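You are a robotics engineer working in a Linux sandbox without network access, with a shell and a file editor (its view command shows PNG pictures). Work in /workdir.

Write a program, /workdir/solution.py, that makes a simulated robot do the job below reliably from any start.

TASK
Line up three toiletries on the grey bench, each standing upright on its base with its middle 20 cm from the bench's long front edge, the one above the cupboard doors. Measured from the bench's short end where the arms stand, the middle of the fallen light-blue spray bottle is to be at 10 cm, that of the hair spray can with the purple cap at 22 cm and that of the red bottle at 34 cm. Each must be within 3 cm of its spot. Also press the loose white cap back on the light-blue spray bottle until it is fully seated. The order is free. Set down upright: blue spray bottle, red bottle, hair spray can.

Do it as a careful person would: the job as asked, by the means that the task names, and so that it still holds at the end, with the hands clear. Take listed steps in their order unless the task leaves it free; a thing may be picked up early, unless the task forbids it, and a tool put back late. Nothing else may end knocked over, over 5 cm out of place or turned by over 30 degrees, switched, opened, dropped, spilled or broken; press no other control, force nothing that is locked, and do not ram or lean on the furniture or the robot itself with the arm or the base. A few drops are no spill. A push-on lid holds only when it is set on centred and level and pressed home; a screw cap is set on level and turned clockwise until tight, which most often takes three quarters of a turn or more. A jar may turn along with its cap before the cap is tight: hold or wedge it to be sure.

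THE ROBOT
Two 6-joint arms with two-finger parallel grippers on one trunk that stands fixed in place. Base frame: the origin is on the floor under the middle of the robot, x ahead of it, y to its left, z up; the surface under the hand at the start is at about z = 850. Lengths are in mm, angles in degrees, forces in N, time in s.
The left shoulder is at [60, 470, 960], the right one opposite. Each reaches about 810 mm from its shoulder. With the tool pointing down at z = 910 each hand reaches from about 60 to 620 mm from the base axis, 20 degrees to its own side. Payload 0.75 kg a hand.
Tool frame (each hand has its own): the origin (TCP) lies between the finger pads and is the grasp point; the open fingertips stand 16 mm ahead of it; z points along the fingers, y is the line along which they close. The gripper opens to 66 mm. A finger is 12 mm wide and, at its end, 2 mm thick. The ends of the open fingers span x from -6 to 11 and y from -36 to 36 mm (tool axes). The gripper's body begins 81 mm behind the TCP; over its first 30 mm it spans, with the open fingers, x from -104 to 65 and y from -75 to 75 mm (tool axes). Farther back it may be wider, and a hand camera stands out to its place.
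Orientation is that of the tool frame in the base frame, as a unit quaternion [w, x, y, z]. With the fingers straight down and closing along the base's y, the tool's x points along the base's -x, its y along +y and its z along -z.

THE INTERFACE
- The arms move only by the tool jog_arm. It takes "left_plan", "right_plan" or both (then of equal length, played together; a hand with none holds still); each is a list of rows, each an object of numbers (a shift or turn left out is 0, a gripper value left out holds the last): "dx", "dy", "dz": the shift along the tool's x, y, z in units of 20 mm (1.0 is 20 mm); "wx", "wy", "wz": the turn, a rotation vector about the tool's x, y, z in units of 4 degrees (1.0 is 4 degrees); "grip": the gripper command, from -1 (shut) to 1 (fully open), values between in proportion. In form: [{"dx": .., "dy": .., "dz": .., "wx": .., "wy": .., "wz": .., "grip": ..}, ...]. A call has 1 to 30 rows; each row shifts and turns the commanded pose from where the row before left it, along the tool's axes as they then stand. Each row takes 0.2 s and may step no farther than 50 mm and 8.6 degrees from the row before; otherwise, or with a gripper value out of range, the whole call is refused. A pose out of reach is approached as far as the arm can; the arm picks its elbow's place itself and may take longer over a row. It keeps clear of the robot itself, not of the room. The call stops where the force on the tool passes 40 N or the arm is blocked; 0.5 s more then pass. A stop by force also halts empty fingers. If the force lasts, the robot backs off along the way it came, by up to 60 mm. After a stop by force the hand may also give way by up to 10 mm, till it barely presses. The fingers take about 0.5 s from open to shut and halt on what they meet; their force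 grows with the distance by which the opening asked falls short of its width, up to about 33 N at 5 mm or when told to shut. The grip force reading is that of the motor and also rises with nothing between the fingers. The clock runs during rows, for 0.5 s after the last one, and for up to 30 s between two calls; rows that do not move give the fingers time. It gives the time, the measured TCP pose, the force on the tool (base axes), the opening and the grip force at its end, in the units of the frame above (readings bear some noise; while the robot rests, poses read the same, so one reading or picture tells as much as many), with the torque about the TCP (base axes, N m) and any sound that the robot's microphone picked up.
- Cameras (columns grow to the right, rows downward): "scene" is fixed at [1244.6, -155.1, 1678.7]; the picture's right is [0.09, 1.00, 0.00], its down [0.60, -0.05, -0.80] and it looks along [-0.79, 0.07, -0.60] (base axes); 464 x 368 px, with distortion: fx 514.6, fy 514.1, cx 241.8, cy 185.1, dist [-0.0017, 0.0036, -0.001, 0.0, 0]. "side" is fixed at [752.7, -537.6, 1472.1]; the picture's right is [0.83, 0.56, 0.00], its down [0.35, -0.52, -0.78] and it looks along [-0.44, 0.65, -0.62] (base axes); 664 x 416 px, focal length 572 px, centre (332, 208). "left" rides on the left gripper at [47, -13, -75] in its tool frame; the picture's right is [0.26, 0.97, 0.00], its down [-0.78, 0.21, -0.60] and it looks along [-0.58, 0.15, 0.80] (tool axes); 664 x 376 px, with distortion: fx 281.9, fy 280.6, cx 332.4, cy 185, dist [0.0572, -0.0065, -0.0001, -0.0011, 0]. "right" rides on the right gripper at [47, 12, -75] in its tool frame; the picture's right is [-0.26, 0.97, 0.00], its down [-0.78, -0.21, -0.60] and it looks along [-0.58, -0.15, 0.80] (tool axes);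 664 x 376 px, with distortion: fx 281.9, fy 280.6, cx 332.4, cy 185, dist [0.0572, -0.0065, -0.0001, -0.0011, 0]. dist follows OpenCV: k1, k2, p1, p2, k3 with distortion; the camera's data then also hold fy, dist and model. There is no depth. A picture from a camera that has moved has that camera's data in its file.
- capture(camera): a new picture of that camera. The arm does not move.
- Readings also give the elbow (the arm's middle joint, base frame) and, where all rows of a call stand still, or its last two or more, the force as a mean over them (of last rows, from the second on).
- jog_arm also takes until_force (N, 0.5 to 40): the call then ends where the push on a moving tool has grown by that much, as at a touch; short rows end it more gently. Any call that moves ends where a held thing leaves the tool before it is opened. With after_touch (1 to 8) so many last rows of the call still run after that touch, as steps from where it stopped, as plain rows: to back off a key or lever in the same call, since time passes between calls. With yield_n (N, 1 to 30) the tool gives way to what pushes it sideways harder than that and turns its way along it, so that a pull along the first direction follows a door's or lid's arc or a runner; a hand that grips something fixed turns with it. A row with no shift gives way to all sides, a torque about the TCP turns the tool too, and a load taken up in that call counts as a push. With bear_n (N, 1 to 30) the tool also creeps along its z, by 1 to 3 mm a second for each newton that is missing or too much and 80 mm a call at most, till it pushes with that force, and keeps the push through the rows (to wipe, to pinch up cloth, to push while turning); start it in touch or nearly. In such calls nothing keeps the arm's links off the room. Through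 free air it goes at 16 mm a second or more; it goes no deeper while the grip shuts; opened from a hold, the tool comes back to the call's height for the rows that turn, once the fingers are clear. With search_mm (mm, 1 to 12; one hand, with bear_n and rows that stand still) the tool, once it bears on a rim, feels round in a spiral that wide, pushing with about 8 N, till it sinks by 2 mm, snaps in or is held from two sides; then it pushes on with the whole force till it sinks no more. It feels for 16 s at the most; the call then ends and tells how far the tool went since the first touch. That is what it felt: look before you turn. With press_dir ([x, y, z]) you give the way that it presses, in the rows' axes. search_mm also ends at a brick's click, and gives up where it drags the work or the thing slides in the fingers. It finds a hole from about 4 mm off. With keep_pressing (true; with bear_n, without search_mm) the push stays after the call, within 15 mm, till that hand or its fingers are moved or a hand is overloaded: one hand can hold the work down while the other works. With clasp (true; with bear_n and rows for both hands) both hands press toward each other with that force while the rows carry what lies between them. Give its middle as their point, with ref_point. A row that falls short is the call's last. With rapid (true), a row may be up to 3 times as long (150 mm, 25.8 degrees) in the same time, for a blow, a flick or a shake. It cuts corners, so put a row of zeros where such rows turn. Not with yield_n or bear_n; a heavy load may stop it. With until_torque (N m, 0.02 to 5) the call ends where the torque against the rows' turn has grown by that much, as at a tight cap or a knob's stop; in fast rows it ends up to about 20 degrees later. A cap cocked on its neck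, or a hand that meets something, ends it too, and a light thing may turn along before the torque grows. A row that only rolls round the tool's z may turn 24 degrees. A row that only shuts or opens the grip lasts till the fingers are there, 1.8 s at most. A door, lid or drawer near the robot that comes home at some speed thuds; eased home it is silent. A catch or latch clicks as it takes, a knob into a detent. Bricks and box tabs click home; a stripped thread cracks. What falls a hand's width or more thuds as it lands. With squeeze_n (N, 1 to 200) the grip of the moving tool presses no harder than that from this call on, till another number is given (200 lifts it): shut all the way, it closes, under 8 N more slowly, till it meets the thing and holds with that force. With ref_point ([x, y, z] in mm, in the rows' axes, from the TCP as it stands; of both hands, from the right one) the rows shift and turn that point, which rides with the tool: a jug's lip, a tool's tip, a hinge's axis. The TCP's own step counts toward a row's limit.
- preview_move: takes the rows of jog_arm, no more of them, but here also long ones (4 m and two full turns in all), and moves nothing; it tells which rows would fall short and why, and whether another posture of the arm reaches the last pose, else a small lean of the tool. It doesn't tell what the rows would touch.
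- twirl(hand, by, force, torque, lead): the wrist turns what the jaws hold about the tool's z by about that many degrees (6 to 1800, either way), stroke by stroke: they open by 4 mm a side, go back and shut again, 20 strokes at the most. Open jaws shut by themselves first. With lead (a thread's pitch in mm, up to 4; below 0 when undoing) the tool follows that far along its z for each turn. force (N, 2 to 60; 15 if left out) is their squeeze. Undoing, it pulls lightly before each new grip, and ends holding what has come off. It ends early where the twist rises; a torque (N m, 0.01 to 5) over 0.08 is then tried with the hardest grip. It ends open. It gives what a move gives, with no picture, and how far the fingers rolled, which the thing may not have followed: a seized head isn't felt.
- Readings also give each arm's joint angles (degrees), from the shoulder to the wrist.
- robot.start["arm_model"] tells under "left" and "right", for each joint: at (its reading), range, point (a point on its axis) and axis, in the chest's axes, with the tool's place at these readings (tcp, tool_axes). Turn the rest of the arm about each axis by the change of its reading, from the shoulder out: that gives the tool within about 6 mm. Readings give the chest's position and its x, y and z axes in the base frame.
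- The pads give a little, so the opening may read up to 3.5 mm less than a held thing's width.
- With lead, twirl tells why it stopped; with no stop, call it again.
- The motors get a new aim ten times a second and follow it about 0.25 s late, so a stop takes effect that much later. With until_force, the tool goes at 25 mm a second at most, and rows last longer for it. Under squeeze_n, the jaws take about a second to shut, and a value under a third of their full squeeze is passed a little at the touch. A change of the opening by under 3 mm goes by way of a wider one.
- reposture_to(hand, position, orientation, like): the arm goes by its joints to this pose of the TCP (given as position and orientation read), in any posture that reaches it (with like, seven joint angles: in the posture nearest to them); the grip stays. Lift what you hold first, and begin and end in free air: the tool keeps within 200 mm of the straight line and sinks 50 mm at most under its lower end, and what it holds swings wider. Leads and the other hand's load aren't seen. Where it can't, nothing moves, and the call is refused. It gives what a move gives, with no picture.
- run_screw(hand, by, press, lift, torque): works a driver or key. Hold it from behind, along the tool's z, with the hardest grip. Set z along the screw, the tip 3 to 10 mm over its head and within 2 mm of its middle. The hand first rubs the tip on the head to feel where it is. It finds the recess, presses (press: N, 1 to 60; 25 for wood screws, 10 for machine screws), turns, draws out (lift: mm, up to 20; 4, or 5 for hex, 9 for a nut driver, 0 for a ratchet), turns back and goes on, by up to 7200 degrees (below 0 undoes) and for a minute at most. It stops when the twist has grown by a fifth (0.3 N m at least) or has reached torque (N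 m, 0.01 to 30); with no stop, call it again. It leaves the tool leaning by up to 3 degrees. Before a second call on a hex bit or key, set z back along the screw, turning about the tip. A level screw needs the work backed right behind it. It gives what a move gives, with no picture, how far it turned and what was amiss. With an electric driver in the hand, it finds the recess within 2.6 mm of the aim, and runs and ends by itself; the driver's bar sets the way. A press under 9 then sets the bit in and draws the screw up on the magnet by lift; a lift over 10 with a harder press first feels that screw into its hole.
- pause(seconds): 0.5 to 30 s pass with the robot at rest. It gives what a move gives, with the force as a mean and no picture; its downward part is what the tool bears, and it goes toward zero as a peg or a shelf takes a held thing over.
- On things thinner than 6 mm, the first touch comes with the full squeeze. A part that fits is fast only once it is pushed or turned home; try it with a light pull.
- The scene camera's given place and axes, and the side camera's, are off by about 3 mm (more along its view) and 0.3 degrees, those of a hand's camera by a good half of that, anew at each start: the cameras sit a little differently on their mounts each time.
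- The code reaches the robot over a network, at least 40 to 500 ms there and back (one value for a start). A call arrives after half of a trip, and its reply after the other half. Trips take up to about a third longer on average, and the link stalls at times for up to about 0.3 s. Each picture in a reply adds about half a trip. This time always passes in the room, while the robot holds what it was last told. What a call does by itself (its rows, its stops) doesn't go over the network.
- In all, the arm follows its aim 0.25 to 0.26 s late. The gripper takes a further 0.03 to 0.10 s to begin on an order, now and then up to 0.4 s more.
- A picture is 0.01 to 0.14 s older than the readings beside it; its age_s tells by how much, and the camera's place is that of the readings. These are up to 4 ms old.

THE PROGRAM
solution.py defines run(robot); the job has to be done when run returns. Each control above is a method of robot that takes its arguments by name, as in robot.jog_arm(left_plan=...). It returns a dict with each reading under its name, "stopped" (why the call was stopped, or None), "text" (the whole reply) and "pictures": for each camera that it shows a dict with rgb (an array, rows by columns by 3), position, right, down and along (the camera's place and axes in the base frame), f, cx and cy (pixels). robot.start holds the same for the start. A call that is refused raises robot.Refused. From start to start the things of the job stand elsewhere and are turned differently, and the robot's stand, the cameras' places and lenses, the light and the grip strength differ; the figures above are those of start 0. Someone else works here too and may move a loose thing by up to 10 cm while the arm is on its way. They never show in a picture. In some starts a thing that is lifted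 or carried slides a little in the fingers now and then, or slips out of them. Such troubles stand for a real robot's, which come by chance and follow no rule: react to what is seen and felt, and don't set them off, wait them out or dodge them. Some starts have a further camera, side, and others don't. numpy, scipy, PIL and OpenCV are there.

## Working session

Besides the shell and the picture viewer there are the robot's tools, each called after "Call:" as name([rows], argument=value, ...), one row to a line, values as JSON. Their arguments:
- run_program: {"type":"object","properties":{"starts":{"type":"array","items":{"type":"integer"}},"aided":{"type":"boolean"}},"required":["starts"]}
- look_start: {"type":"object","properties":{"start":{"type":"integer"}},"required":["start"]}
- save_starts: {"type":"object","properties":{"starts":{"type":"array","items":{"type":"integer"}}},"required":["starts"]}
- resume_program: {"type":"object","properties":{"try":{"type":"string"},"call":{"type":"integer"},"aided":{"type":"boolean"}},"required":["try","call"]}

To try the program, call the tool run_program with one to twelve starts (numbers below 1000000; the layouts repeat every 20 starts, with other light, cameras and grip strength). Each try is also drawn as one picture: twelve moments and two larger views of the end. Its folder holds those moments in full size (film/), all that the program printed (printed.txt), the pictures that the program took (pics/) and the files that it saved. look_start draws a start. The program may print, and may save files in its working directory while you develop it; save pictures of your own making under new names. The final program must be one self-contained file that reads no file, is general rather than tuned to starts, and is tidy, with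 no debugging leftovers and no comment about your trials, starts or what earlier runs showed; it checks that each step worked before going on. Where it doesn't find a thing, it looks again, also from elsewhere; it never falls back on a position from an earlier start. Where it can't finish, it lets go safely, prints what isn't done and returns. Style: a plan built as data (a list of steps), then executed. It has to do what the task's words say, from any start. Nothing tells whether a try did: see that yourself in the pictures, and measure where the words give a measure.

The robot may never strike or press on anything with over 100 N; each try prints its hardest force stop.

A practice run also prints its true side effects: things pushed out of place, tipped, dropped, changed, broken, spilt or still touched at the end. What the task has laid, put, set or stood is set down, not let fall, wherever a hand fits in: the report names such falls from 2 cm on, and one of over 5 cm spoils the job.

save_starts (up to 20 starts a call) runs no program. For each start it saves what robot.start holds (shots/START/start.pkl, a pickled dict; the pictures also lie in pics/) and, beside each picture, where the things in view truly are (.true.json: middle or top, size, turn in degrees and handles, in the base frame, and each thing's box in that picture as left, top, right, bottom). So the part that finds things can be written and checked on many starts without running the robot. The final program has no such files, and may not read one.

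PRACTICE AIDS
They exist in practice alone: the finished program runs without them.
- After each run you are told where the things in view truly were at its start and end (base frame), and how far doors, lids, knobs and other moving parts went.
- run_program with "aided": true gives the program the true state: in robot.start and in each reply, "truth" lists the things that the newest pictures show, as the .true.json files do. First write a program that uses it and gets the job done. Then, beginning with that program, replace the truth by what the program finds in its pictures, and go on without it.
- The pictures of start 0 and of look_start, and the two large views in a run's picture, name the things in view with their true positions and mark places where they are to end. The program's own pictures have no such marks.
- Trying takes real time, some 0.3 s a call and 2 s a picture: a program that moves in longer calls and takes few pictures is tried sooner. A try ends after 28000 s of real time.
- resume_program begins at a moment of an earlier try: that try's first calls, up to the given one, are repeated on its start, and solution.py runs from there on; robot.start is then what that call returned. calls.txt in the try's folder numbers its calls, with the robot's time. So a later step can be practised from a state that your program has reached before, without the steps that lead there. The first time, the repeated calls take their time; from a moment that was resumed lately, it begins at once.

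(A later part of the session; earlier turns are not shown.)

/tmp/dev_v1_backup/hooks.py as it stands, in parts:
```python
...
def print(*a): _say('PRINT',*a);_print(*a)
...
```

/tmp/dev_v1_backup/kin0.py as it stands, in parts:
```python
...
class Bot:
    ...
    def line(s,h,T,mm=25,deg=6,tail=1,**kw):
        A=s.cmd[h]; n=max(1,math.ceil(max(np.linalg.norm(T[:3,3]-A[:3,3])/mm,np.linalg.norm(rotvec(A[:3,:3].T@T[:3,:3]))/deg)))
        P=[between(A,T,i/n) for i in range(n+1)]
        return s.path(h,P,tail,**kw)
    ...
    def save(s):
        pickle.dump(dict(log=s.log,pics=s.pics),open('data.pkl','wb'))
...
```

Call:
run_program(starts=[510,511,512,513,514,515,516,517,518,519,523])

```text
start 510: the simulator could not run this start; take another

start 511: the program ran to its end; ended at 266 s after 185 calls; force stops 0; side effects: none; picture: runs/022_start511/film.png
truly, at the start (base frame, mm): face mist bottle middle [421.0, -120.0, 872.0], turned 90.0 degrees; bench front top [1050.0, -48.0, 850.0], turned 90.0 degrees; hair oil bottle middle [488.0, 40.0, 932.0], turned -144.0 degrees; hair spray can middle [380.0, 53.0, 927.0], turned -33.0 degrees; lid middle [380.0, 53.0, 994.0], turned -33.0 degrees; hair oil flip lid middle [488.0, 40.0, 1020.0], turned to -0.0 degrees (shut 0.0, open 150.0); spray bottle trigger middle [371.0, -454.0, 1075.0], turned to -0.0 degrees (shut 0.0, open 20.0); spray cap middle [380.0, -200.0, 874.0], turned 90.0 degrees; bottle cap middle [362.0, -242.0, 865.0], turned 166.0 degrees; hair gel bottle middle [349.0, -294.0, 864.0], turned 166.0 degrees; spray bottle middle [335.0, -460.0, 985.0], turned -170.0 degrees; face mist spray button middle [514.0, -120.0, 872.0], slid to -0.0 (shut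 0.0, open 5.0); toothbrush middle [417.0, -593.0, 1218.0], turned 34.0 degrees; toothbrush mug middle [395.0, -605.0, 1170.0], turned -170.0 degrees; toothbrush middle [374.0, -619.0, 1218.0], turned -146.0 degrees; rinsing beaker middle [500.0, -490.0, 900.0], turned 90.0 degrees
truly, at the end (base frame, mm): face mist bottle middle [369.0, -120.0, 931.0], turned 59.0 degrees; bench front top [1050.0, -48.0, 850.0], turned 90.0 degrees; hair oil bottle middle [611.0, -116.0, 932.0], turned 167.0 degrees; hair spray can middle [496.0, -118.0, 927.0], turned -26.0 degrees; spray cap middle [369.0, -120.0, 1017.0], turned 103.0 degrees; spray bottle trigger middle [371.0, -454.0, 1075.0], turned to -0.0 degrees (shut 0.0, open 20.0); lid middle [496.0, -118.0, 994.0], turned -26.0 degrees; bottle cap middle [362.0, -242.0, 865.0], turned 166.0 degrees; hair gel bottle middle [349.0, -294.0, 864.0], turned 166.0 degrees; spray bottle middle [335.0, -460.0, 985.0], turned -170.0 degrees; hair oil flip lid middle [611.0, -116.0, 1020.0], turned to -0.0 degrees (shut 0.0, open 150.0); toothbrush middle [417.0, -593.0, 1218.0], turned 34.0 degrees; toothbrush mug middle [395.0, -605.0, 1170.0], turned -170.0 degrees; toothbrush middle [374.0, -619.0, 1218.0], turned -146.0 degrees; rinsing beaker middle [500.0, -490.0, 900.0], turned 90.0 degrees; lid middle [640.0, -480.0, 1051.0], turned -175.0 degrees
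truly, parts that move: hair oil flip lid turns from 0 (shut) to 150 (open) degrees: -0 at the start, -0 to -0 on the way, -0 at the end; spray bottle trigger turns from 0 (shut) to 20 (open) degrees: -0 at the start, -0 to -0 on the way, -0 at the end; face mist spray button slides from 0 (shut) to 5 (open) mm: -0 at the start, -0 to -0 on the way, -0 at the end
Done.

start 512: the program ran to its end; ended at 317 s after 203 calls; force stops 0; side effects: none; picture: runs/022_start512/film.png
truly, at the start (base frame, mm): face mist bottle middle [421.0, -120.0, 872.0], turned 90.0 degrees; bench front top [1050.0, -48.0, 850.0], turned 90.0 degrees; hair oil bottle middle [558.0, -21.0, 932.0], turned -7.0 degrees; hair spray can middle [348.0, 16.0, 927.0], turned 17.0 degrees; lid middle [348.0, 16.0, 994.0], turned 17.0 degrees; spray bottle trigger middle [371.0, -453.0, 1075.0], turned to -0.0 degrees (shut 0.0, open 20.0); spray cap middle [380.0, -200.0, 874.0], turned 90.0 degrees; bottle cap middle [362.0, -242.0, 865.0], turned 166.0 degrees; hair gel bottle middle [349.0, -294.0, 864.0], turned 166.0 degrees; hair oil flip lid middle [558.0, -21.0, 1020.0], turned to -0.0 degrees (shut 0.0, open 150.0); spray bottle middle [335.0, -460.0, 985.0], turned -170.0 degrees; face mist spray button middle [514.0, -120.0, 872.0], slid to -0.0 (shut 0.0, open 5.0); toothbrush mug middle [395.0, -605.0, 1170.0], turned -170.0 degrees; rinsing beaker middle [500.0, -490.0, 900.0], turned 90.0 degrees; lid middle [640.0, -480.0, 1051.0], turned -175.0 degrees
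truly, at the end (base frame, mm): face mist bottle middle [369.0, -121.0, 931.0], turned 112.0 degrees; hair oil bottle middle [615.0, -121.0, 932.0], turned -4.0 degrees; hair spray can middle [493.0, -123.0, 927.0], turned 47.0 degrees; spray cap middle [369.0, -121.0, 1017.0], turned 174.0 degrees; spray bottle trigger middle [371.0, -453.0, 1075.0], turned to -0.0 degrees (shut 0.0, open 20.0); lid middle [493.0, -123.0, 994.0], turned 47.0 degrees; bottle cap middle [362.0, -242.0, 865.0], turned 166.0 degrees; hair gel bottle middle [349.0, -294.0, 864.0], turned 166.0 degrees; spray bottle middle [335.0, -460.0, 985.0], turned -170.0 degrees; hair oil flip lid middle [615.0, -121.0, 1020.0], turned to -0.0 degrees (shut 0.0, open 150.0); toothbrush mug middle [395.0, -605.0, 1170.0], turned -170.0 degrees; rinsing beaker middle [500.0, -490.0, 900.0], turned 90.0 degrees; lid middle [640.0, -480.0, 1051.0], turned -175.0 degrees
truly, parts that move: spray bottle trigger turns from 0 (shut) to 20 (open) degrees: -0 at the start, -0 to -0 on the way, -0 at the end; hair oil flip lid turns from 0 (shut) to 150 (open) degrees: -0 at the start, -0 to -0 on the way, -0 at the end; face mist spray button slides from 0 (shut) to 5 (open) mm: -0 at the start, -0 to -0 on the way, -0 at the end
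Setback: the blue spray bottle isn't in the fingers
Done.

start 513: the program ran to its end; ended at 277 s after 189 calls; force stops 0; side effects: none; picture: runs/022_start513/film.png
truly, at the start (base frame, mm): face mist bottle middle [421.0, -70.0, 872.0], turned 90.0 degrees; bench front top [1050.0, 2.0, 850.0], turned 90.0 degrees; hair oil bottle middle [434.0, -4.0, 932.0], turned 4.0 degrees; hair spray can middle [324.0, 67.0, 927.0], turned -83.0 degrees; lid middle [324.0, 67.0, 994.0], turned -83.0 degrees; hair oil flip lid middle [434.0, -4.0, 1020.0], turned to -0.0 degrees (shut 0.0, open 150.0); spray cap middle [380.0, -150.0, 874.0], turned 90.0 degrees; bottle cap middle [362.0, -192.0, 865.0], turned 166.0 degrees; hair gel bottle middle [349.0, -244.0, 864.0], turned 166.0 degrees; spray bottle trigger middle [365.0, -407.0, 1075.0], turned to -0.0 degrees (shut 0.0, open 20.0); spray bottle middle [329.0, -406.0, 985.0], turned 179.0 degrees; face mist spray button middle [514.0, -70.0, 872.0], slid to -0.0 (shut 0.0, open 5.0); rinsing beaker middle [500.0, -440.0, 900.0], turned 90.0 degrees; toothbrush mug middle [395.0, -555.0, 1170.0], turned -170.0 degrees; hand cream bottle middle [627.0, -282.0, 864.0], turned -122.0 degrees; toothbrush middle [417.0, -543.0, 1218.0], turned 34.0 degrees
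truly, at the end (base frame, mm): face mist bottle middle [370.0, -62.0, 931.0], turned 79.0 degrees; hair oil bottle middle [611.0, -61.0, 932.0], turned 0.0 degrees; hair spray can middle [491.0, -64.0, 927.0], turned -30.0 degrees; spray bottle trigger middle [365.0, -407.0, 1075.0], turned to -0.0 degrees (shut 0.0, open 20.0); spray cap middle [370.0, -62.0, 1017.0], turned 111.0 degrees; spray bottle middle [329.0, -406.0, 985.0], turned 179.0 degrees; lid middle [491.0, -64.0, 994.0], turned -30.0 degrees; hair gel bottle middle [349.0, -244.0, 864.0], turned 166.0 degrees; bottle cap middle [362.0, -192.0, 865.0], turned 166.0 degrees; toothbrush middle [417.0, -543.0, 1218.0], turned 34.0 degrees; toothbrush mug middle [395.0, -555.0, 1170.0], turned -170.0 degrees; toothbrush middle [374.0, -569.0, 1218.0], turned -146.0 degrees; hair oil flip lid middle [611.0, -61.0, 1020.0], turned to -0.0 degrees (shut 0.0, open 150.0); rinsing beaker middle [500.0, -440.0, 900.0], turned 90.0 degrees; hand cream bottle middle [627.0, -282.0, 864.0], turned -122.0 degrees; sponge middle [350.0, -550.0, 866.0]
truly, parts that move: hair oil flip lid turns from 0 (shut) to 150 (open) degrees: -0 at the start, -0 to -0 on the way, -0 at the end; spray bottle trigger turns from 0 (shut) to 20 (open) degrees: -0 at the start, -0 to -0 on the way, -0 at the end; face mist spray button slides from 0 (shut) to 5 (open) mm: -0 at the start, -0 to -0 on the way, -0 at the end
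Done.

start 514: the program ran to its end; ended at 270 s after 185 calls; force stops 0; side effects: none; picture: runs/022_start514/film.png
truly, at the start (base frame, mm): face mist bottle middle [421.0, -70.0, 872.0], turned 90.0 degrees; bench front top [1050.0, 2.0, 850.0], turned 90.0 degrees; hair oil bottle middle [455.0, 88.0, 932.0], turned 52.0 degrees; hair spray can middle [341.0, 7.0, 927.0], turned -75.0 degrees; lid middle [341.0, 7.0, 994.0], turned -75.0 degrees; spray cap middle [380.0, -150.0, 874.0], turned 90.0 degrees; bottle cap middle [362.0, -192.0, 865.0], turned 166.0 degrees; hair oil flip lid middle [455.0, 88.0, 1020.0], turned to -0.0 degrees (shut 0.0, open 150.0); hair gel bottle middle [349.0, -244.0, 864.0], turned 166.0 degrees; spray bottle trigger middle [371.0, -404.0, 1075.0], turned to -0.0 degrees (shut 0.0, open 20.0); face mist spray button middle [514.0, -70.0, 872.0], slid to -0.0 (shut 0.0, open 5.0); spray bottle middle [335.0, -410.0, 985.0], turned -170.0 degrees; rinsing beaker middle [500.0, -440.0, 900.0], turned 90.0 degrees; hand cream bottle middle [627.0, -282.0, 864.0], turned -122.0 degrees; lid middle [640.0, -430.0, 1051.0], turned -175.0 degrees; bottle cap middle [675.0, -312.0, 865.0], turned -122.0 degrees
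truly, at the end (base frame, mm): face mist bottle middle [373.0, -74.0, 931.0], turned -21.0 degrees; hair oil bottle middle [616.0, -73.0, 932.0], turned 120.0 degrees; hair spray can middle [499.0, -68.0, 927.0], turned -51.0 degrees; spray bottle trigger middle [371.0, -404.0, 1075.0], turned to -0.0 degrees (shut 0.0, open 20.0); spray cap middle [373.0, -74.0, 1017.0], turned -179.0 degrees; spray bottle middle [335.0, -410.0, 985.0], turned -170.0 degrees; bottle cap middle [356.0, -209.0, 865.0], turned 168.0 degrees; hair gel bottle middle [345.0, -261.0, 864.0], turned 168.0 degrees; lid middle [499.0, -68.0, 994.0], turned -51.0 degrees; hair oil flip lid middle [616.0, -73.0, 1020.0], turned to -0.0 degrees (shut 0.0, open 150.0); rinsing beaker middle [500.0, -440.0, 900.0], turned 90.0 degrees; lid middle [640.0, -430.0, 1051.0], turned -175.0 degrees; sponge middle [350.0, -550.0, 866.0]; hand cream bottle middle [627.0, -282.0, 864.0], turned -122.0 degrees
truly, parts that move: hair oil flip lid turns from 0 (shut) to 150 (open) degrees: -0 at the start, -0 to -0 on the way, -0 at the end; spray bottle trigger turns from 0 (shut) to 20 (open) degrees: -0 at the start, -0 to -0 on the way, -0 at the end; face mist spray button slides from 0 (shut) to 5 (open) mm: -0 at the start, -0 to -0 on the way, -0 at the end
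Setback: the blue spray bottle has been moved
Done.

start 515: the program ran to its end; ended at 298 s after 210 calls; force stops 2, the hardest at 40 N; side effects: none; picture: runs/022_start515/film.png
truly, at the start (base frame, mm): face mist bottle middle [471.0, -120.0, 872.0], turned 90.0 degrees; bench front top [1100.0, -48.0, 850.0], turned 90.0 degrees; hair oil bottle middle [587.0, 38.0, 932.0], turned -155.0 degrees; hair spray can middle [389.0, 44.0, 927.0], turned -68.0 degrees; lid middle [389.0, 44.0, 994.0], turned -68.0 degrees; spray cap middle [430.0, -200.0, 874.0], turned 90.0 degrees; bottle cap middle [412.0, -242.0, 865.0], turned 166.0 degrees; hair gel bottle middle [399.0, -294.0, 864.0], turned 166.0 degrees; hair oil flip lid middle [587.0, 38.0, 1020.0], turned to -0.0 degrees (shut 0.0, open 150.0); spray bottle trigger middle [421.0, -454.0, 1075.0], turned to -0.0 degrees (shut 0.0, open 20.0); face mist spray button middle [564.0, -120.0, 872.0], slid to -0.0 (shut 0.0, open 5.0); spray bottle middle [385.0, -460.0, 985.0], turned -170.0 degrees
truly, at the end (base frame, mm): face mist bottle middle [425.0, -119.0, 931.0], turned 54.0 degrees; hair oil bottle middle [661.0, -118.0, 932.0], turned -169.0 degrees; hair spray can middle [542.0, -121.0, 927.0], turned -23.0 degrees; spray cap middle [425.0, -119.0, 1017.0], turned 129.0 degrees; spray bottle trigger middle [421.0, -454.0, 1075.0], turned to -0.0 degrees (shut 0.0, open 20.0); lid middle [542.0, -121.0, 994.0], turned -23.0 degrees; bottle cap middle [412.0, -242.0, 865.0], turned 166.0 degrees; hair gel bottle middle [399.0, -294.0, 864.0], turned 166.0 degrees; spray bottle middle [385.0, -460.0, 985.0], turned -170.0 degrees; hair oil flip lid middle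 [661.0, -118.0, 1020.0], turned to -0.0 degrees (shut 0.0, open 150.0); toothbrush middle [467.0, -593.0, 1218.0], turned 34.0 degrees; toothbrush mug middle [445.0, -605.0, 1170.0], turned -170.0 degrees; toothbrush middle [424.0, -619.0, 1218.0], turned -146.0 degrees; rinsing beaker middle [550.0, -490.0, 900.0], turned 90.0 degrees
truly, parts that move: hair oil flip lid turns from 0 (shut) to 150 (open) degrees: -0 at the start, -0 to -0 on the way, -0 at the end; spray bottle trigger turns from 0 (shut) to 20 (open) degrees: -0 at the start, -0 to -0 on the way, -0 at the end; face mist spray button slides from 0 (shut) to 5 (open) mm: -0 at the start, -0 to -0 on the way, -0 at the end
Setback: the blue spray bottle isn't in the fingers
Done.

start 516: the program ran to its end; ended at 426 s after 256 calls; force stops 0; side effects: none; picture: runs/022_start516/film.png
truly, at the start (base frame, mm): face mist bottle middle [421.0, -70.0, 872.0], turned 90.0 degrees; bench front top [1050.0, 2.0, 850.0], turned 90.0 degrees; hair oil bottle middle [457.0, 51.0, 932.0], turned 146.0 degrees; hair spray can middle [354.0, -7.0, 927.0], turned 89.0 degrees; lid middle [354.0, -7.0, 994.0], turned 89.0 degrees; hair oil flip lid middle [457.0, 51.0, 1020.0], turned to -0.0 degrees (shut 0.0, open 150.0); spray cap middle [380.0, -150.0, 874.0], turned 90.0 degrees; bottle cap middle [362.0, -192.0, 865.0], turned 166.0 degrees; hair gel bottle middle [349.0, -244.0, 864.0], turned 166.0 degrees; spray bottle trigger middle [371.0, -404.0, 1075.0], turned to -0.0 degrees (shut 0.0, open 20.0); face mist spray button middle [514.0, -70.0, 872.0], slid to -0.0 (shut 0.0, open 5.0); spray bottle middle [335.0, -410.0, 985.0], turned -170.0 degrees;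 rinsing beaker middle [500.0, -440.0, 900.0], turned 90.0 degrees; hand cream bottle middle [627.0, -282.0, 864.0], turned -122.0 degrees
truly, at the end (base frame, mm): face mist bottle middle [373.0, -68.0, 931.0], turned 56.0 degrees; hair oil bottle middle [616.0, -69.0, 932.0], turned 141.0 degrees; hair spray can middle [494.0, -70.0, 927.0], turned 145.0 degrees; spray bottle trigger middle [371.0, -404.0, 1075.0], turned to -0.0 degrees (shut 0.0, open 20.0); spray cap middle [373.0, -68.0, 1017.0], turned -174.0 degrees; spray bottle middle [335.0, -410.0, 985.0], turned -170.0 degrees; hair gel bottle middle [349.0, -244.0, 864.0], turned 166.0 degrees; lid middle [494.0, -70.0, 994.0], turned 145.0 degrees; bottle cap middle [362.0, -192.0, 865.0], turned 166.0 degrees; toothbrush middle [417.0, -543.0, 1218.0], turned 34.0 degrees; toothbrush mug middle [395.0, -555.0, 1170.0], turned -170.0 degrees; toothbrush middle [374.0, -569.0, 1218.0], turned -146.0 degrees; hair oil flip lid middle [616.0, -69.0, 1020.0], turned to -0.0 degrees (shut 0.0, open 150.0); rinsing beaker middle [500.0, -440.0, 900.0], turned 90.0 degrees; lid middle [640.0, -430.0, 1051.0], turned -175.0 degrees; sponge middle [350.0, -550.0, 866.0]
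truly, parts that move: hair oil flip lid turns from 0 (shut) to 150 (open) degrees: -0 at the start, -0 to -0 on the way, -0 at the end; spray bottle trigger turns from 0 (shut) to 20 (open) degrees: -0 at the start, -0 to -0 on the way, -0 at the end; face mist spray button slides from 0 (shut) to 5 (open) mm: -0 at the start, -0 to -0 on the way, -0 at the end
Setback: the blue spray bottle has been moved
Done.

start 517: the program ran to its end; ended at 261 s after 170 calls; force stops 0; side effects: none; picture: runs/022_start517/film.png
truly, at the start (base frame, mm): face mist bottle middle [421.0, -120.0, 872.0], turned 90.0 degrees; bench front top [1050.0, -48.0, 850.0], turned 90.0 degrees; hair oil bottle middle [489.0, -30.0, 932.0], turned 55.0 degrees; hair spray can middle [334.0, -43.0, 927.0], turned -8.0 degrees; lid middle [334.0, -43.0, 994.0], turned -8.0 degrees; spray bottle trigger middle [371.0, -454.0, 1075.0], turned to -0.0 degrees (shut 0.0, open 20.0); hair gel bottle middle [349.0, -294.0, 864.0], turned 166.0 degrees; spray bottle middle [335.0, -460.0, 985.0], turned -170.0 degrees; spray cap middle [380.0, -200.0, 874.0], turned 90.0 degrees; bottle cap middle [362.0, -242.0, 865.0], turned 166.0 degrees; hair oil flip lid middle [489.0, -30.0, 1020.0], turned to -0.0 degrees (shut 0.0, open 150.0); rinsing beaker middle [500.0, -490.0, 900.0], turned 90.0 degrees; face mist spray button middle [514.0, -120.0, 872.0], slid to -0.0 (shut 0.0, open 5.0); lid middle [640.0, -480.0, 1051.0], turned -175.0 degrees; toothbrush mug middle [395.0, -605.0, 1170.0], turned -170.0 degrees; hand cream bottle middle [627.0, -332.0, 864.0], turned -122.0 degrees
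truly, at the end (base frame, mm): face mist bottle middle [372.0, -122.0, 931.0], turned 126.0 degrees; hair oil bottle middle [615.0, -121.0, 932.0], turned 14.0 degrees; hair spray can middle [491.0, -123.0, 927.0], turned 9.0 degrees; spray cap middle [372.0, -122.0, 1017.0], turned 142.0 degrees; spray bottle trigger middle [371.0, -454.0, 1075.0], turned to -0.0 degrees (shut 0.0, open 20.0); lid middle [491.0, -123.0, 994.0], turned 9.0 degrees; bottle cap middle [362.0, -242.0, 865.0], turned 166.0 degrees; hair gel bottle middle [349.0, -294.0, 864.0], turned 166.0 degrees; spray bottle middle [335.0, -460.0, 985.0], turned -170.0 degrees; hair oil flip lid middle [615.0, -121.0, 1020.0], turned to -0.0 degrees (shut 0.0, open 150.0); toothbrush mug middle [395.0, -605.0, 1170.0], turned -170.0 degrees; rinsing beaker middle [500.0, -490.0, 900.0], turned 90.0 degrees; lid middle [640.0, -480.0, 1051.0], turned -175.0 degrees; hand cream bottle middle [627.0, -332.0, 864.0], turned -122.0 degrees
truly, parts that move: spray bottle trigger turns from 0 (shut) to 20 (open) degrees: -0 at the start, -0 to -0 on the way, -0 at the end; hair oil flip lid turns from 0 (shut) to 150 (open) degrees: -0 at the start, -0 to -0 on the way, -0 at the end; face mist spray button slides from 0 (shut) to 5 (open) mm: -0 at the start, -0 to -0 on the way, -0 at the end; right bench cupboard door turns from 0 (shut) to 108 (open) degrees: 0 at the start, 0 to 0 on the way, 0 at the end
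Done.

start 518: the program ran to its end; ended at 384 s after 248 calls; force stops 0; side effects: none; picture: runs/022_start518/film.png
truly, at the start (base frame, mm): face mist bottle middle [421.0, -70.0, 872.0], turned 90.0 degrees; bench front top [1050.0, 2.0, 850.0], turned 90.0 degrees; hair oil bottle middle [552.0, -2.0, 932.0], turned 21.0 degrees; hair spray can middle [377.0, 18.0, 927.0], turned -68.0 degrees; lid middle [377.0, 18.0, 994.0], turned -68.0 degrees; spray cap middle [380.0, -150.0, 874.0], turned 90.0 degrees; bottle cap middle [362.0, -192.0, 865.0], turned 166.0 degrees; hair gel bottle middle [349.0, -244.0, 864.0], turned 166.0 degrees; spray bottle trigger middle [371.0, -404.0, 1075.0], turned to -0.0 degrees (shut 0.0, open 20.0); spray bottle middle [335.0, -410.0, 985.0], turned -170.0 degrees; hair oil flip lid middle [552.0, -2.0, 1020.0], turned to -0.0 degrees (shut 0.0, open 150.0); face mist spray button middle [514.0, -70.0, 872.0], slid to -0.0 (shut 0.0, open 5.0); rinsing beaker middle [500.0, -440.0, 900.0], turned 90.0 degrees; hand cream bottle middle [627.0, -282.0, 864.0], turned -122.0 degrees; toothbrush mug middle [395.0, -555.0, 1170.0], turned -170.0 degrees; toothbrush middle [417.0, -543.0, 1218.0], turned 34.0 degrees
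truly, at the end (base frame, mm): face mist bottle middle [370.0, -70.0, 931.0], turned -168.0 degrees; hair oil bottle middle [613.0, -69.0, 932.0], turned -6.0 degrees; hair spray can middle [494.0, -73.0, 927.0], turned -26.0 degrees; spray bottle trigger middle [371.0, -404.0, 1075.0], turned to -0.0 degrees (shut 0.0, open 20.0); spray cap middle [370.0, -70.0, 1017.0], turned 178.0 degrees; spray bottle middle [335.0, -410.0, 985.0], turned -170.0 degrees; lid middle [494.0, -73.0, 994.0], turned -26.0 degrees; hair gel bottle middle [349.0, -244.0, 864.0], turned 166.0 degrees; bottle cap middle [362.0, -192.0, 865.0], turned 166.0 degrees; toothbrush middle [417.0, -543.0, 1218.0], turned 34.0 degrees; toothbrush mug middle [395.0, -555.0, 1170.0], turned -170.0 degrees; toothbrush middle [374.0, -569.0, 1218.0], turned -146.0 degrees; hair oil flip lid middle [613.0, -70.0, 1020.0], turned to -0.0 degrees (shut 0.0, open 150.0); rinsing beaker middle [500.0, -440.0, 900.0], turned 90.0 degrees; lid middle [640.0, -430.0, 1051.0], turned -175.0 degrees; sponge middle [350.0, -550.0, 866.0]
truly, parts that move: spray bottle trigger turns from 0 (shut) to 20 (open) degrees: -0 at the start, -0 to -0 on the way, -0 at the end; hair oil flip lid turns from 0 (shut) to 150 (open) degrees: -0 at the start, -0 to -0 on the way, -0 at the end; face mist spray button slides from 0 (shut) to 5 (open) mm: -0 at the start, -0 to -0 on the way, -0 at the end; right bench cupboard door turns from 0 (shut) to 108 (open) degrees: 0 at the start, 0 to 0 on the way, 0 at the end
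Setback: the blue spray bottle has been moved
Done.

start 519: the program ran to its end; ended at 303 s after 181 calls; force stops 0; side effects: none; picture: runs/022_start519/film.png
truly, at the start (base frame, mm): face mist bottle middle [421.0, -120.0, 872.0], turned 90.0 degrees; bench front top [1050.0, -48.0, 850.0], turned 90.0 degrees; hair oil bottle middle [527.0, -36.0, 932.0], turned -77.0 degrees; hair spray can middle [339.0, -8.0, 927.0], turned 155.0 degrees; lid middle [339.0, -8.0, 994.0], turned 155.0 degrees; hair oil flip lid middle [527.0, -36.0, 1020.0], turned to -0.0 degrees (shut 0.0, open 150.0); spray bottle trigger middle [371.0, -453.0, 1075.0], turned to -0.0 degrees (shut 0.0, open 20.0); spray cap middle [380.0, -200.0, 874.0], turned 90.0 degrees; bottle cap middle [362.0, -242.0, 865.0], turned 166.0 degrees; hair gel bottle middle [349.0, -294.0, 864.0], turned 166.0 degrees; spray bottle middle [335.0, -460.0, 985.0], turned -170.0 degrees; face mist spray button middle [514.0, -120.0, 872.0], slid to -0.0 (shut 0.0, open 5.0); rinsing beaker middle [500.0, -490.0, 900.0], turned 90.0 degrees
truly, at the end (base frame, mm): face mist bottle middle [372.0, -119.0, 931.0], turned 78.0 degrees; hair oil bottle middle [611.0, -120.0, 932.0], turned -162.0 degrees; hair spray can middle [492.0, -126.0, 927.0], turned 174.0 degrees; spray cap middle [372.0, -119.0, 1017.0], turned 178.0 degrees; spray bottle trigger middle [371.0, -453.0, 1075.0], turned to -0.0 degrees (shut 0.0, open 20.0); lid middle [492.0, -126.0, 994.0], turned 174.0 degrees; bottle cap middle [362.0, -242.0, 865.0], turned 166.0 degrees; hair gel bottle middle [349.0, -294.0, 864.0], turned 166.0 degrees; spray bottle middle [335.0, -460.0, 985.0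], turned -170.0 degrees; hair oil flip lid middle [611.0, -120.0, 1020.0], turned to -0.0 degrees (shut 0.0, open 150.0); rinsing beaker middle [500.0, -490.0, 900.0], turned 90.0 degrees
truly, parts that move: hair oil flip lid turns from 0 (shut) to 150 (open) degrees: -0 at the start, -0 to -0 on the way, -0 at the end; spray bottle trigger turns from 0 (shut) to 20 (open) degrees: -0 at the start, -0 to -0 on the way, -0 at the end; face mist spray button slides from 0 (shut) to 5 (open) mm: -0 at the start, -0 to -0 on the way, -0 at the end
Done.

start 523: the program ran to its end; ended at 222 s after 145 calls; force stops 0; side effects: none; picture: runs/022_start523/film.png
truly, at the start (base frame, mm): face mist bottle middle [421.0, -120.0, 872.0], turned 90.0 degrees; bench front top [1050.0, -48.0, 850.0], turned 90.0 degrees; hair oil bottle middle [566.0, -30.0, 932.0], turned -174.0 degrees; hair spray can middle [364.0, 44.0, 927.0], turned -121.0 degrees; lid middle [364.0, 44.0, 994.0], turned -121.0 degrees; spray cap middle [380.0, -200.0, 874.0], turned 90.0 degrees; bottle cap middle [362.0, -242.0, 865.0], turned 166.0 degrees; hair gel bottle middle [349.0, -294.0, 864.0], turned 166.0 degrees; spray bottle trigger middle [371.0, -454.0, 1075.0], turned to -0.0 degrees (shut 0.0, open 20.0); spray bottle middle [335.0, -460.0, 985.0], turned -170.0 degrees; hair oil flip lid middle [566.0, -30.0, 1020.0], turned to -0.0 degrees (shut 0.0, open 150.0); face mist spray button middle [514.0, -120.0, 872.0], slid to -0.0 (shut 0.0, open 5.0); rinsing beaker middle [500.0, -490.0, 900.0], turned 90.0 degrees; hand cream bottle middle [627.0, -332.0, 864.0], turned -122.0 degrees; lid middle [640.0, -480.0, 1051.0], turned -175.0 degrees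; toothbrush mug middle [395.0, -605.0, 1170.0], turned -170.0 degrees
truly, at the end (base frame, mm): face mist bottle middle [371.0, -120.0, 931.0], turned 57.0 degrees; bench front top [1050.0, -48.0, 850.0], turned 90.0 degrees; hair oil bottle middle [613.0, -119.0, 932.0], turned -180.0 degrees; hair spray can middle [491.0, -121.0, 927.0], turned -102.0 degrees; spray cap middle [371.0, -120.0, 1017.0], turned 129.0 degrees; spray bottle trigger middle [371.0, -454.0, 1075.0], turned to -0.0 degrees (shut 0.0, open 20.0); lid middle [491.0, -121.0, 994.0], turned -102.0 degrees; bottle cap middle [362.0, -242.0, 865.0], turned 166.0 degrees; hair gel bottle middle [349.0, -294.0, 864.0], turned 166.0 degrees; spray bottle middle [335.0, -460.0, 985.0], turned -170.0 degrees; hair oil flip lid middle [613.0, -119.0, 1020.0], turned to -0.0 degrees (shut 0.0, open 150.0); toothbrush mug middle [395.0, -605.0, 1170.0], turned -170.0 degrees; rinsing beaker middle [500.0, -490.0, 900.0], turned 90.0 degrees; lid middle [640.0, -480.0, 1051.0], turned -175.0 degrees
truly, parts that move: spray bottle trigger turns from 0 (shut) to 20 (open) degrees: -0 at the start, -0 to -0 on the way, -0 at the end; hair oil flip lid turns from 0 (shut) to 150 (open) degrees: -0 at the start, -0 to -0 on the way, -0 at the end; face mist spray button slides from 0 (shut) to 5 (open) mm: -0 at the start, -0 to -0 on the way, -0 at the end
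Done.
```

View /workdir/runs/022_start512/film.png

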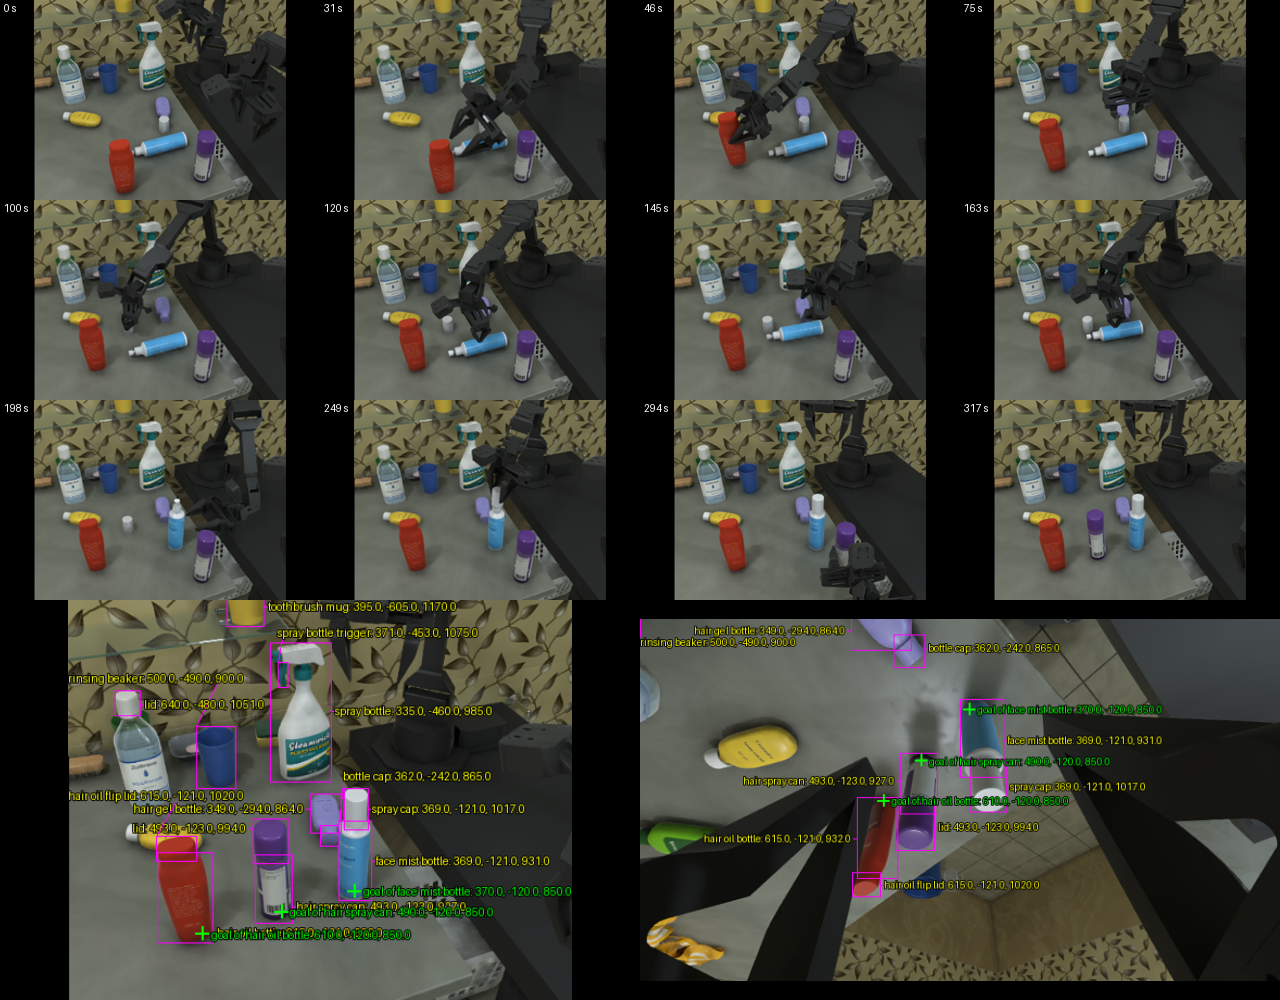

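View /workdir/runs/022_start515/film.png

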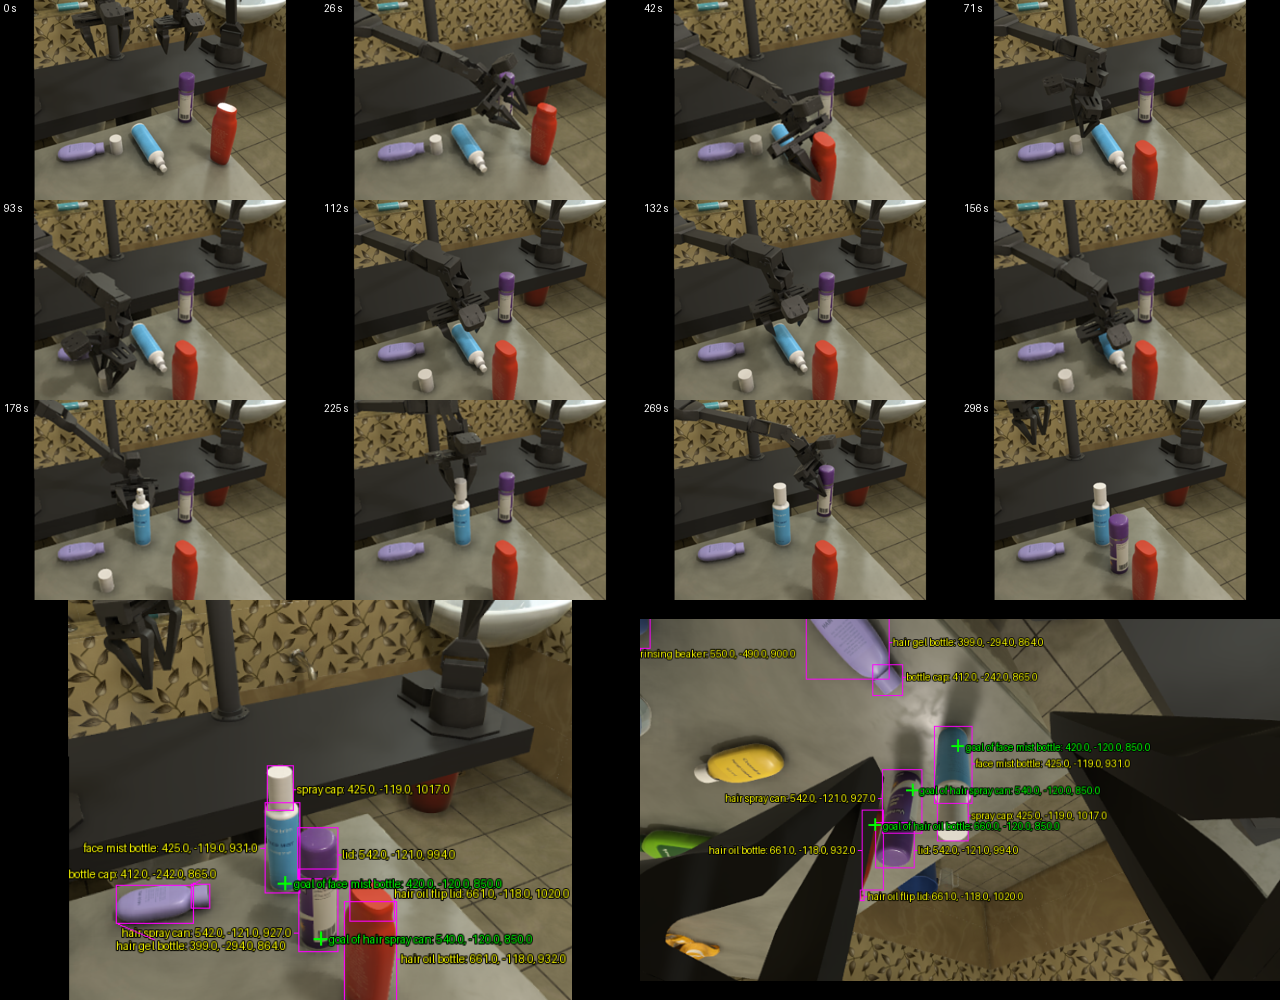

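View /workdir/runs/022_start514/film.png

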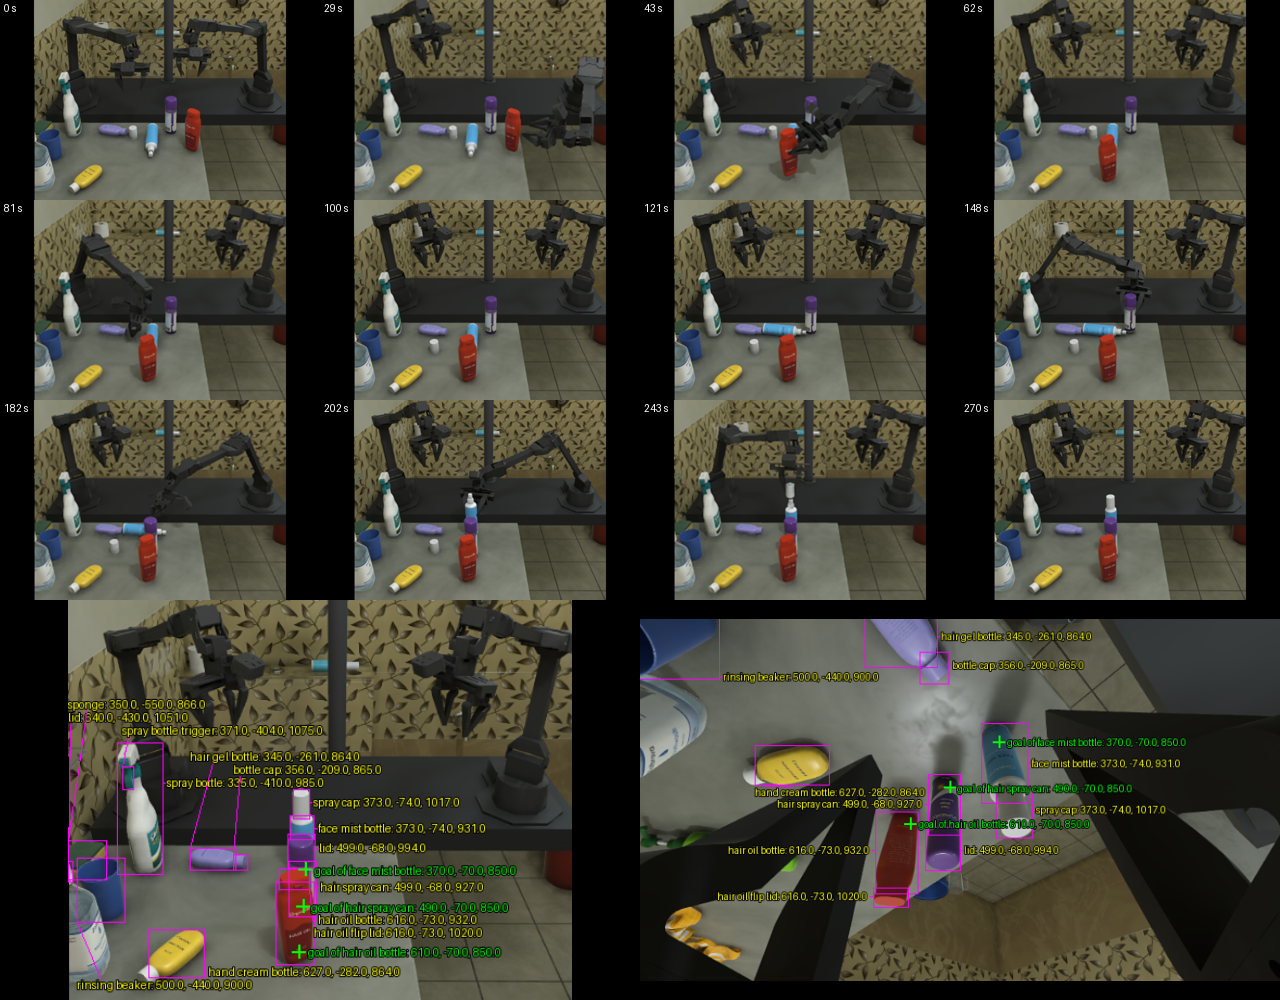

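```bash
cd /workdir/runs && for s in 512 514 515; do echo == $s; ls 022_start$s; cat 022_start$s/printed.txt; ls 022_start$s/pics | wc -l; done; grep -n -i -E "stop|thud|left the|leaves|sound" 022_start512/calls.txt | cut -c1-250 | head -30; echo; grep -n -i -E "stop|thud|left the|leaves|sound" 022_start515/calls.txt | cut -c1-250 | head -30; head -5 022_start512/calls.txt | cut -c1-300
```

```text
== 512
calls.txt
film
film.png
pics
printed.txt
solution.py
Setback: the blue spray bottle isn't in the fingers
Done.
212
== 514
calls.txt
film
film.png
pics
printed.txt
solution.py
Setback: the blue spray bottle has been moved
Done.
200
== 515
calls.txt
film
film.png
pics
printed.txt
solution.py
Setback: the blue spray bottle isn't in the fingers
Done.
212

1 0.2 s capture
2 0.5 s capture
3 5.7 s jog_arm
4 8.4 s jog_arm
5 8.6 s capture
```

```bash
cd /workdir && ls runs/022_start514/film && python3 - <<'E'
from PIL import Image, ImageDraw
import glob
fs=sorted(glob.glob('runs/022_start514/film/*'))
ims=[Image.open(f).convert('RGB') for f in fs]
print([i.size for i in ims])
sel=[0,5,6,7,8,9]
W=Image.new('RGB',(3*480,2*270))
for k,i in enumerate(sel):
    im=ims[i]; w,h=im.size
    c=im.crop((int(.18*w),int(.55*h),int(.18*w)+160,int(.55*h)+90)).resize((480,270),Image.LANCZOS)
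    d=ImageDraw.Draw(c); d.text((4,4),fs[i].split('/')[-1],fill='yellow')
    for x in (80,120,160): d.line((x,0,x,270),fill=(255,255,0),width=1)
    W.paste(c,((k%3)*480,(k//3)*270))
W.save('/tmp/m514.png')
E
grep -n -i -E "truth|debug|trial|earlier run|open\(|imwrite|\.save\(|pickle|import os|TODO|start [0-9]" solution.py; grep -n -E "^import|^from|print\(" solution.py; sed -n 1,30p solution.py; tail -75 solution.py
```

```text
00_0s.png
01_29s.png
02_43s.png
03_62s.png
04_81s.png
05_100s.png
06_121s.png
07_148s.png
08_182s.png
09_202s.png
10_243s.png
11_270s.png
[(640, 400), (640, 400), (640, 400), (640, 400), (640, 400), (640, 400), (640, 400), (640, 400), (640, 400), (640, 400), (640, 400), (640, 400)]
701:        trial = thing.copy_at(pose)
702:        fit(views, [trial], others, reaches=(7, 5, 4, 3, 2.5, 2.5))
703:        found = match(views, trial, others)
704:        unlikely = 0.0 if trial.upright else 0.12 if thing.shape is CAP else 0.04
705:        found = found._replace(share=found.share - unlikely - 0.25 * wrong_end(views, trial, others))
706:        free = all(other.distance(np.array([trial.middle]))[0] > trial.shape.thin / 2 for other in others)
1518:        trial = thing.copy_at(thing.pose.copy())
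1521:        follow_in_hand_view(view, [trial] + others, in_front)
1522:        share, length = support(view, trial, others + in_front)
1525:        thing.pose = trial.pose
1531:        trial = arm.held.copy_at(arm.held.pose.copy())
1532:        if trial.shape is CAP:
1533:            best = follow_held([view or self.view(arm.hand)], trial, [], np.array([5, 5, 8, 5, 5, 5.0]), 8.0)
1535:            best = follow_held(self.steady_views(), trial, self.others(arm.held), np.array([5, 5, 7, 8, 8, 8.0]), 14.0)
7:import math
8:from collections import Counter, namedtuple
10:import cv2
11:import numpy as np
12:from scipy.sparse.csgraph import dijkstra
13:from scipy.spatial import ConvexHull
14:from scipy.spatial.transform import Rotation
1622:            print("The cap is pressed on, but was not heard to snap.")
1752:            print("Setback:", setback)
1754:    print("Not done: " + ", ".join(job.left_to_do()) if job.left_to_do() else "Done.")
"""Line up three toiletries on the bench and press the cap back on the spray bottle.

Things are found by fitting outline models to the pictures. Grasps and paths are chosen
against a collision model, and every grasp is aimed with the hand's own camera.
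Lengths are in mm, angles in degrees, poses are 4 x 4 matrices in the base frame.
"""
import math
from collections import Counter, namedtuple

import cv2
import numpy as np
from scipy.sparse.csgraph import dijkstra
from scipy.spatial import ConvexHull
from scipy.spatial.transform import Rotation

BENCH_Z = 850.0
UP = np.array([0.0, 0.0, 1.0])


# ---------------------------------------------------------------- geometry

def unit(v):
    return v / np.maximum(np.linalg.norm(v, axis=-1, keepdims=True), 1e-9)


def wrap(angle):
    return (angle + 180.0) % 360.0 - 180.0


def ramp(x, zero, one):
            snapped = self.seat_cap(arm)
            if snapped or self.cap_is_down():
                break
            arm.slide(shifted(arm.tool, (bottle.at(CAP_SEAT + CAP_HOVER) - arm.held.at(0.0)) * UP), within=6.0)
        else:
            raise Setback("the cap doesn't go down over the neck")
        arm.press(3.0, rows=10)
        bottle.shape = CAPPED
        del self.things["cap"]
        self.let_go(arm)
        if not snapped:
            self.push_home(arm)

    def check_cap(self, move):
        views, bottle = self.survey(), self.things["spray"]
        bare = bottle.copy_at(bottle.pose)
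        bare.shape = SPRAY
        if match(views, bare, self.others(bottle)).share > match(views, bottle, self.others(bottle)).share:
            bottle.shape, self.things["cap"] = SPRAY, the_things()["cap"]
            raise Setback("the cap hasn't stayed on the bottle")

    # after a setback

    def put_back(self, arm):
        """Set the held thing down: where it is if that is just over free bench, else where it came from."""
        thing = arm.held
        below = np.append(thing.pose[:2, 3], BENCH_Z)
        end, front, height = self.bench.measure(thing.at(0.0))
        room = min(other.distance(below + 20.0 * UP[None])[0] for other in self.others(thing)) - thing.shape.radius
        try:
            if thing.upright and height < 2 * LIFT and min(end, front) > 25.0 and room > 8.0:
                self.stand(arm, below)
            else:
                self.carry(arm, self.picked_from, self.transfer.posture)
        finally:
            if arm.held:
                self.lay(arm)

    def clear_hands(self):
        """Leave both hands empty, open and drawn back from whatever they were at."""
        arm = self.arm
        if arm and arm.held:
            self.put_back(arm)
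        elif arm and not self.parked.get(arm.hand):
            self.arm = None
            arm.open_to(FULL_OPENING)
            arm.slide(backed_off(arm.tool, 40.0), within=15.0, step=12.0)
        self.arm = None
        self.glance()

    def left_to_do(self):
        seen = {key for key, thing in self.things.items() if self.planner and thing.resting and thing.pose is not None}
        return [thing.name for key, thing in self.things.items()
                if not (key in seen and self.planner.in_place(key, thing))]


def run(robot):
    """Look, plan and carry the plan out; after a setback, empty the hands and begin again."""
    job, setbacks = Job(robot), Counter()
    for rounds_left in reversed(range(ROUNDS)):
        repeats = max(setbacks.values(), default=0)
        if repeats > PATIENCE and not job.arm:
            break
        try:
            job.clear_hands()
            job.survey()
            plan = job.planner.plan(job.things) if rounds_left > 1 and repeats < PATIENCE else []
            for step in plan:
                getattr(job, step.action)(step.move)
            if not plan or not job.left_to_do():
                break
        except (Setback, robot.Refused) as setback:
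            print("Setback:", setback)
            setbacks[str(setback)] += 1
    print("Not done: " + ", ".join(job.left_to_do()) if job.left_to_do() else "Done.")
```

View /tmp/m514.png

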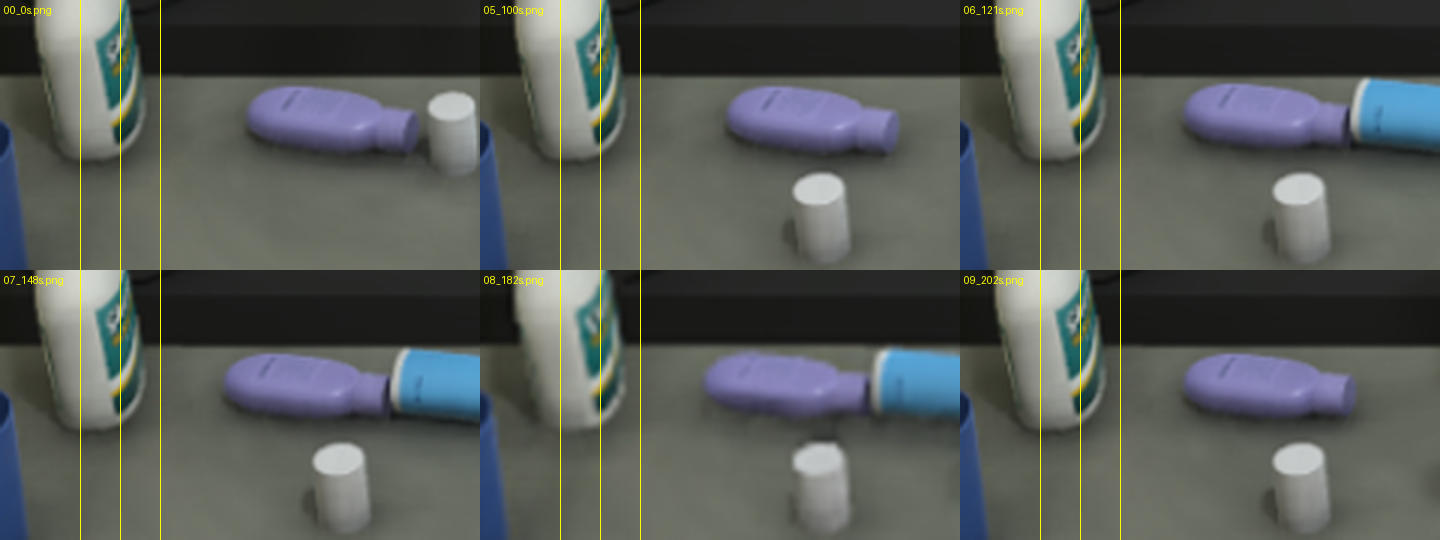

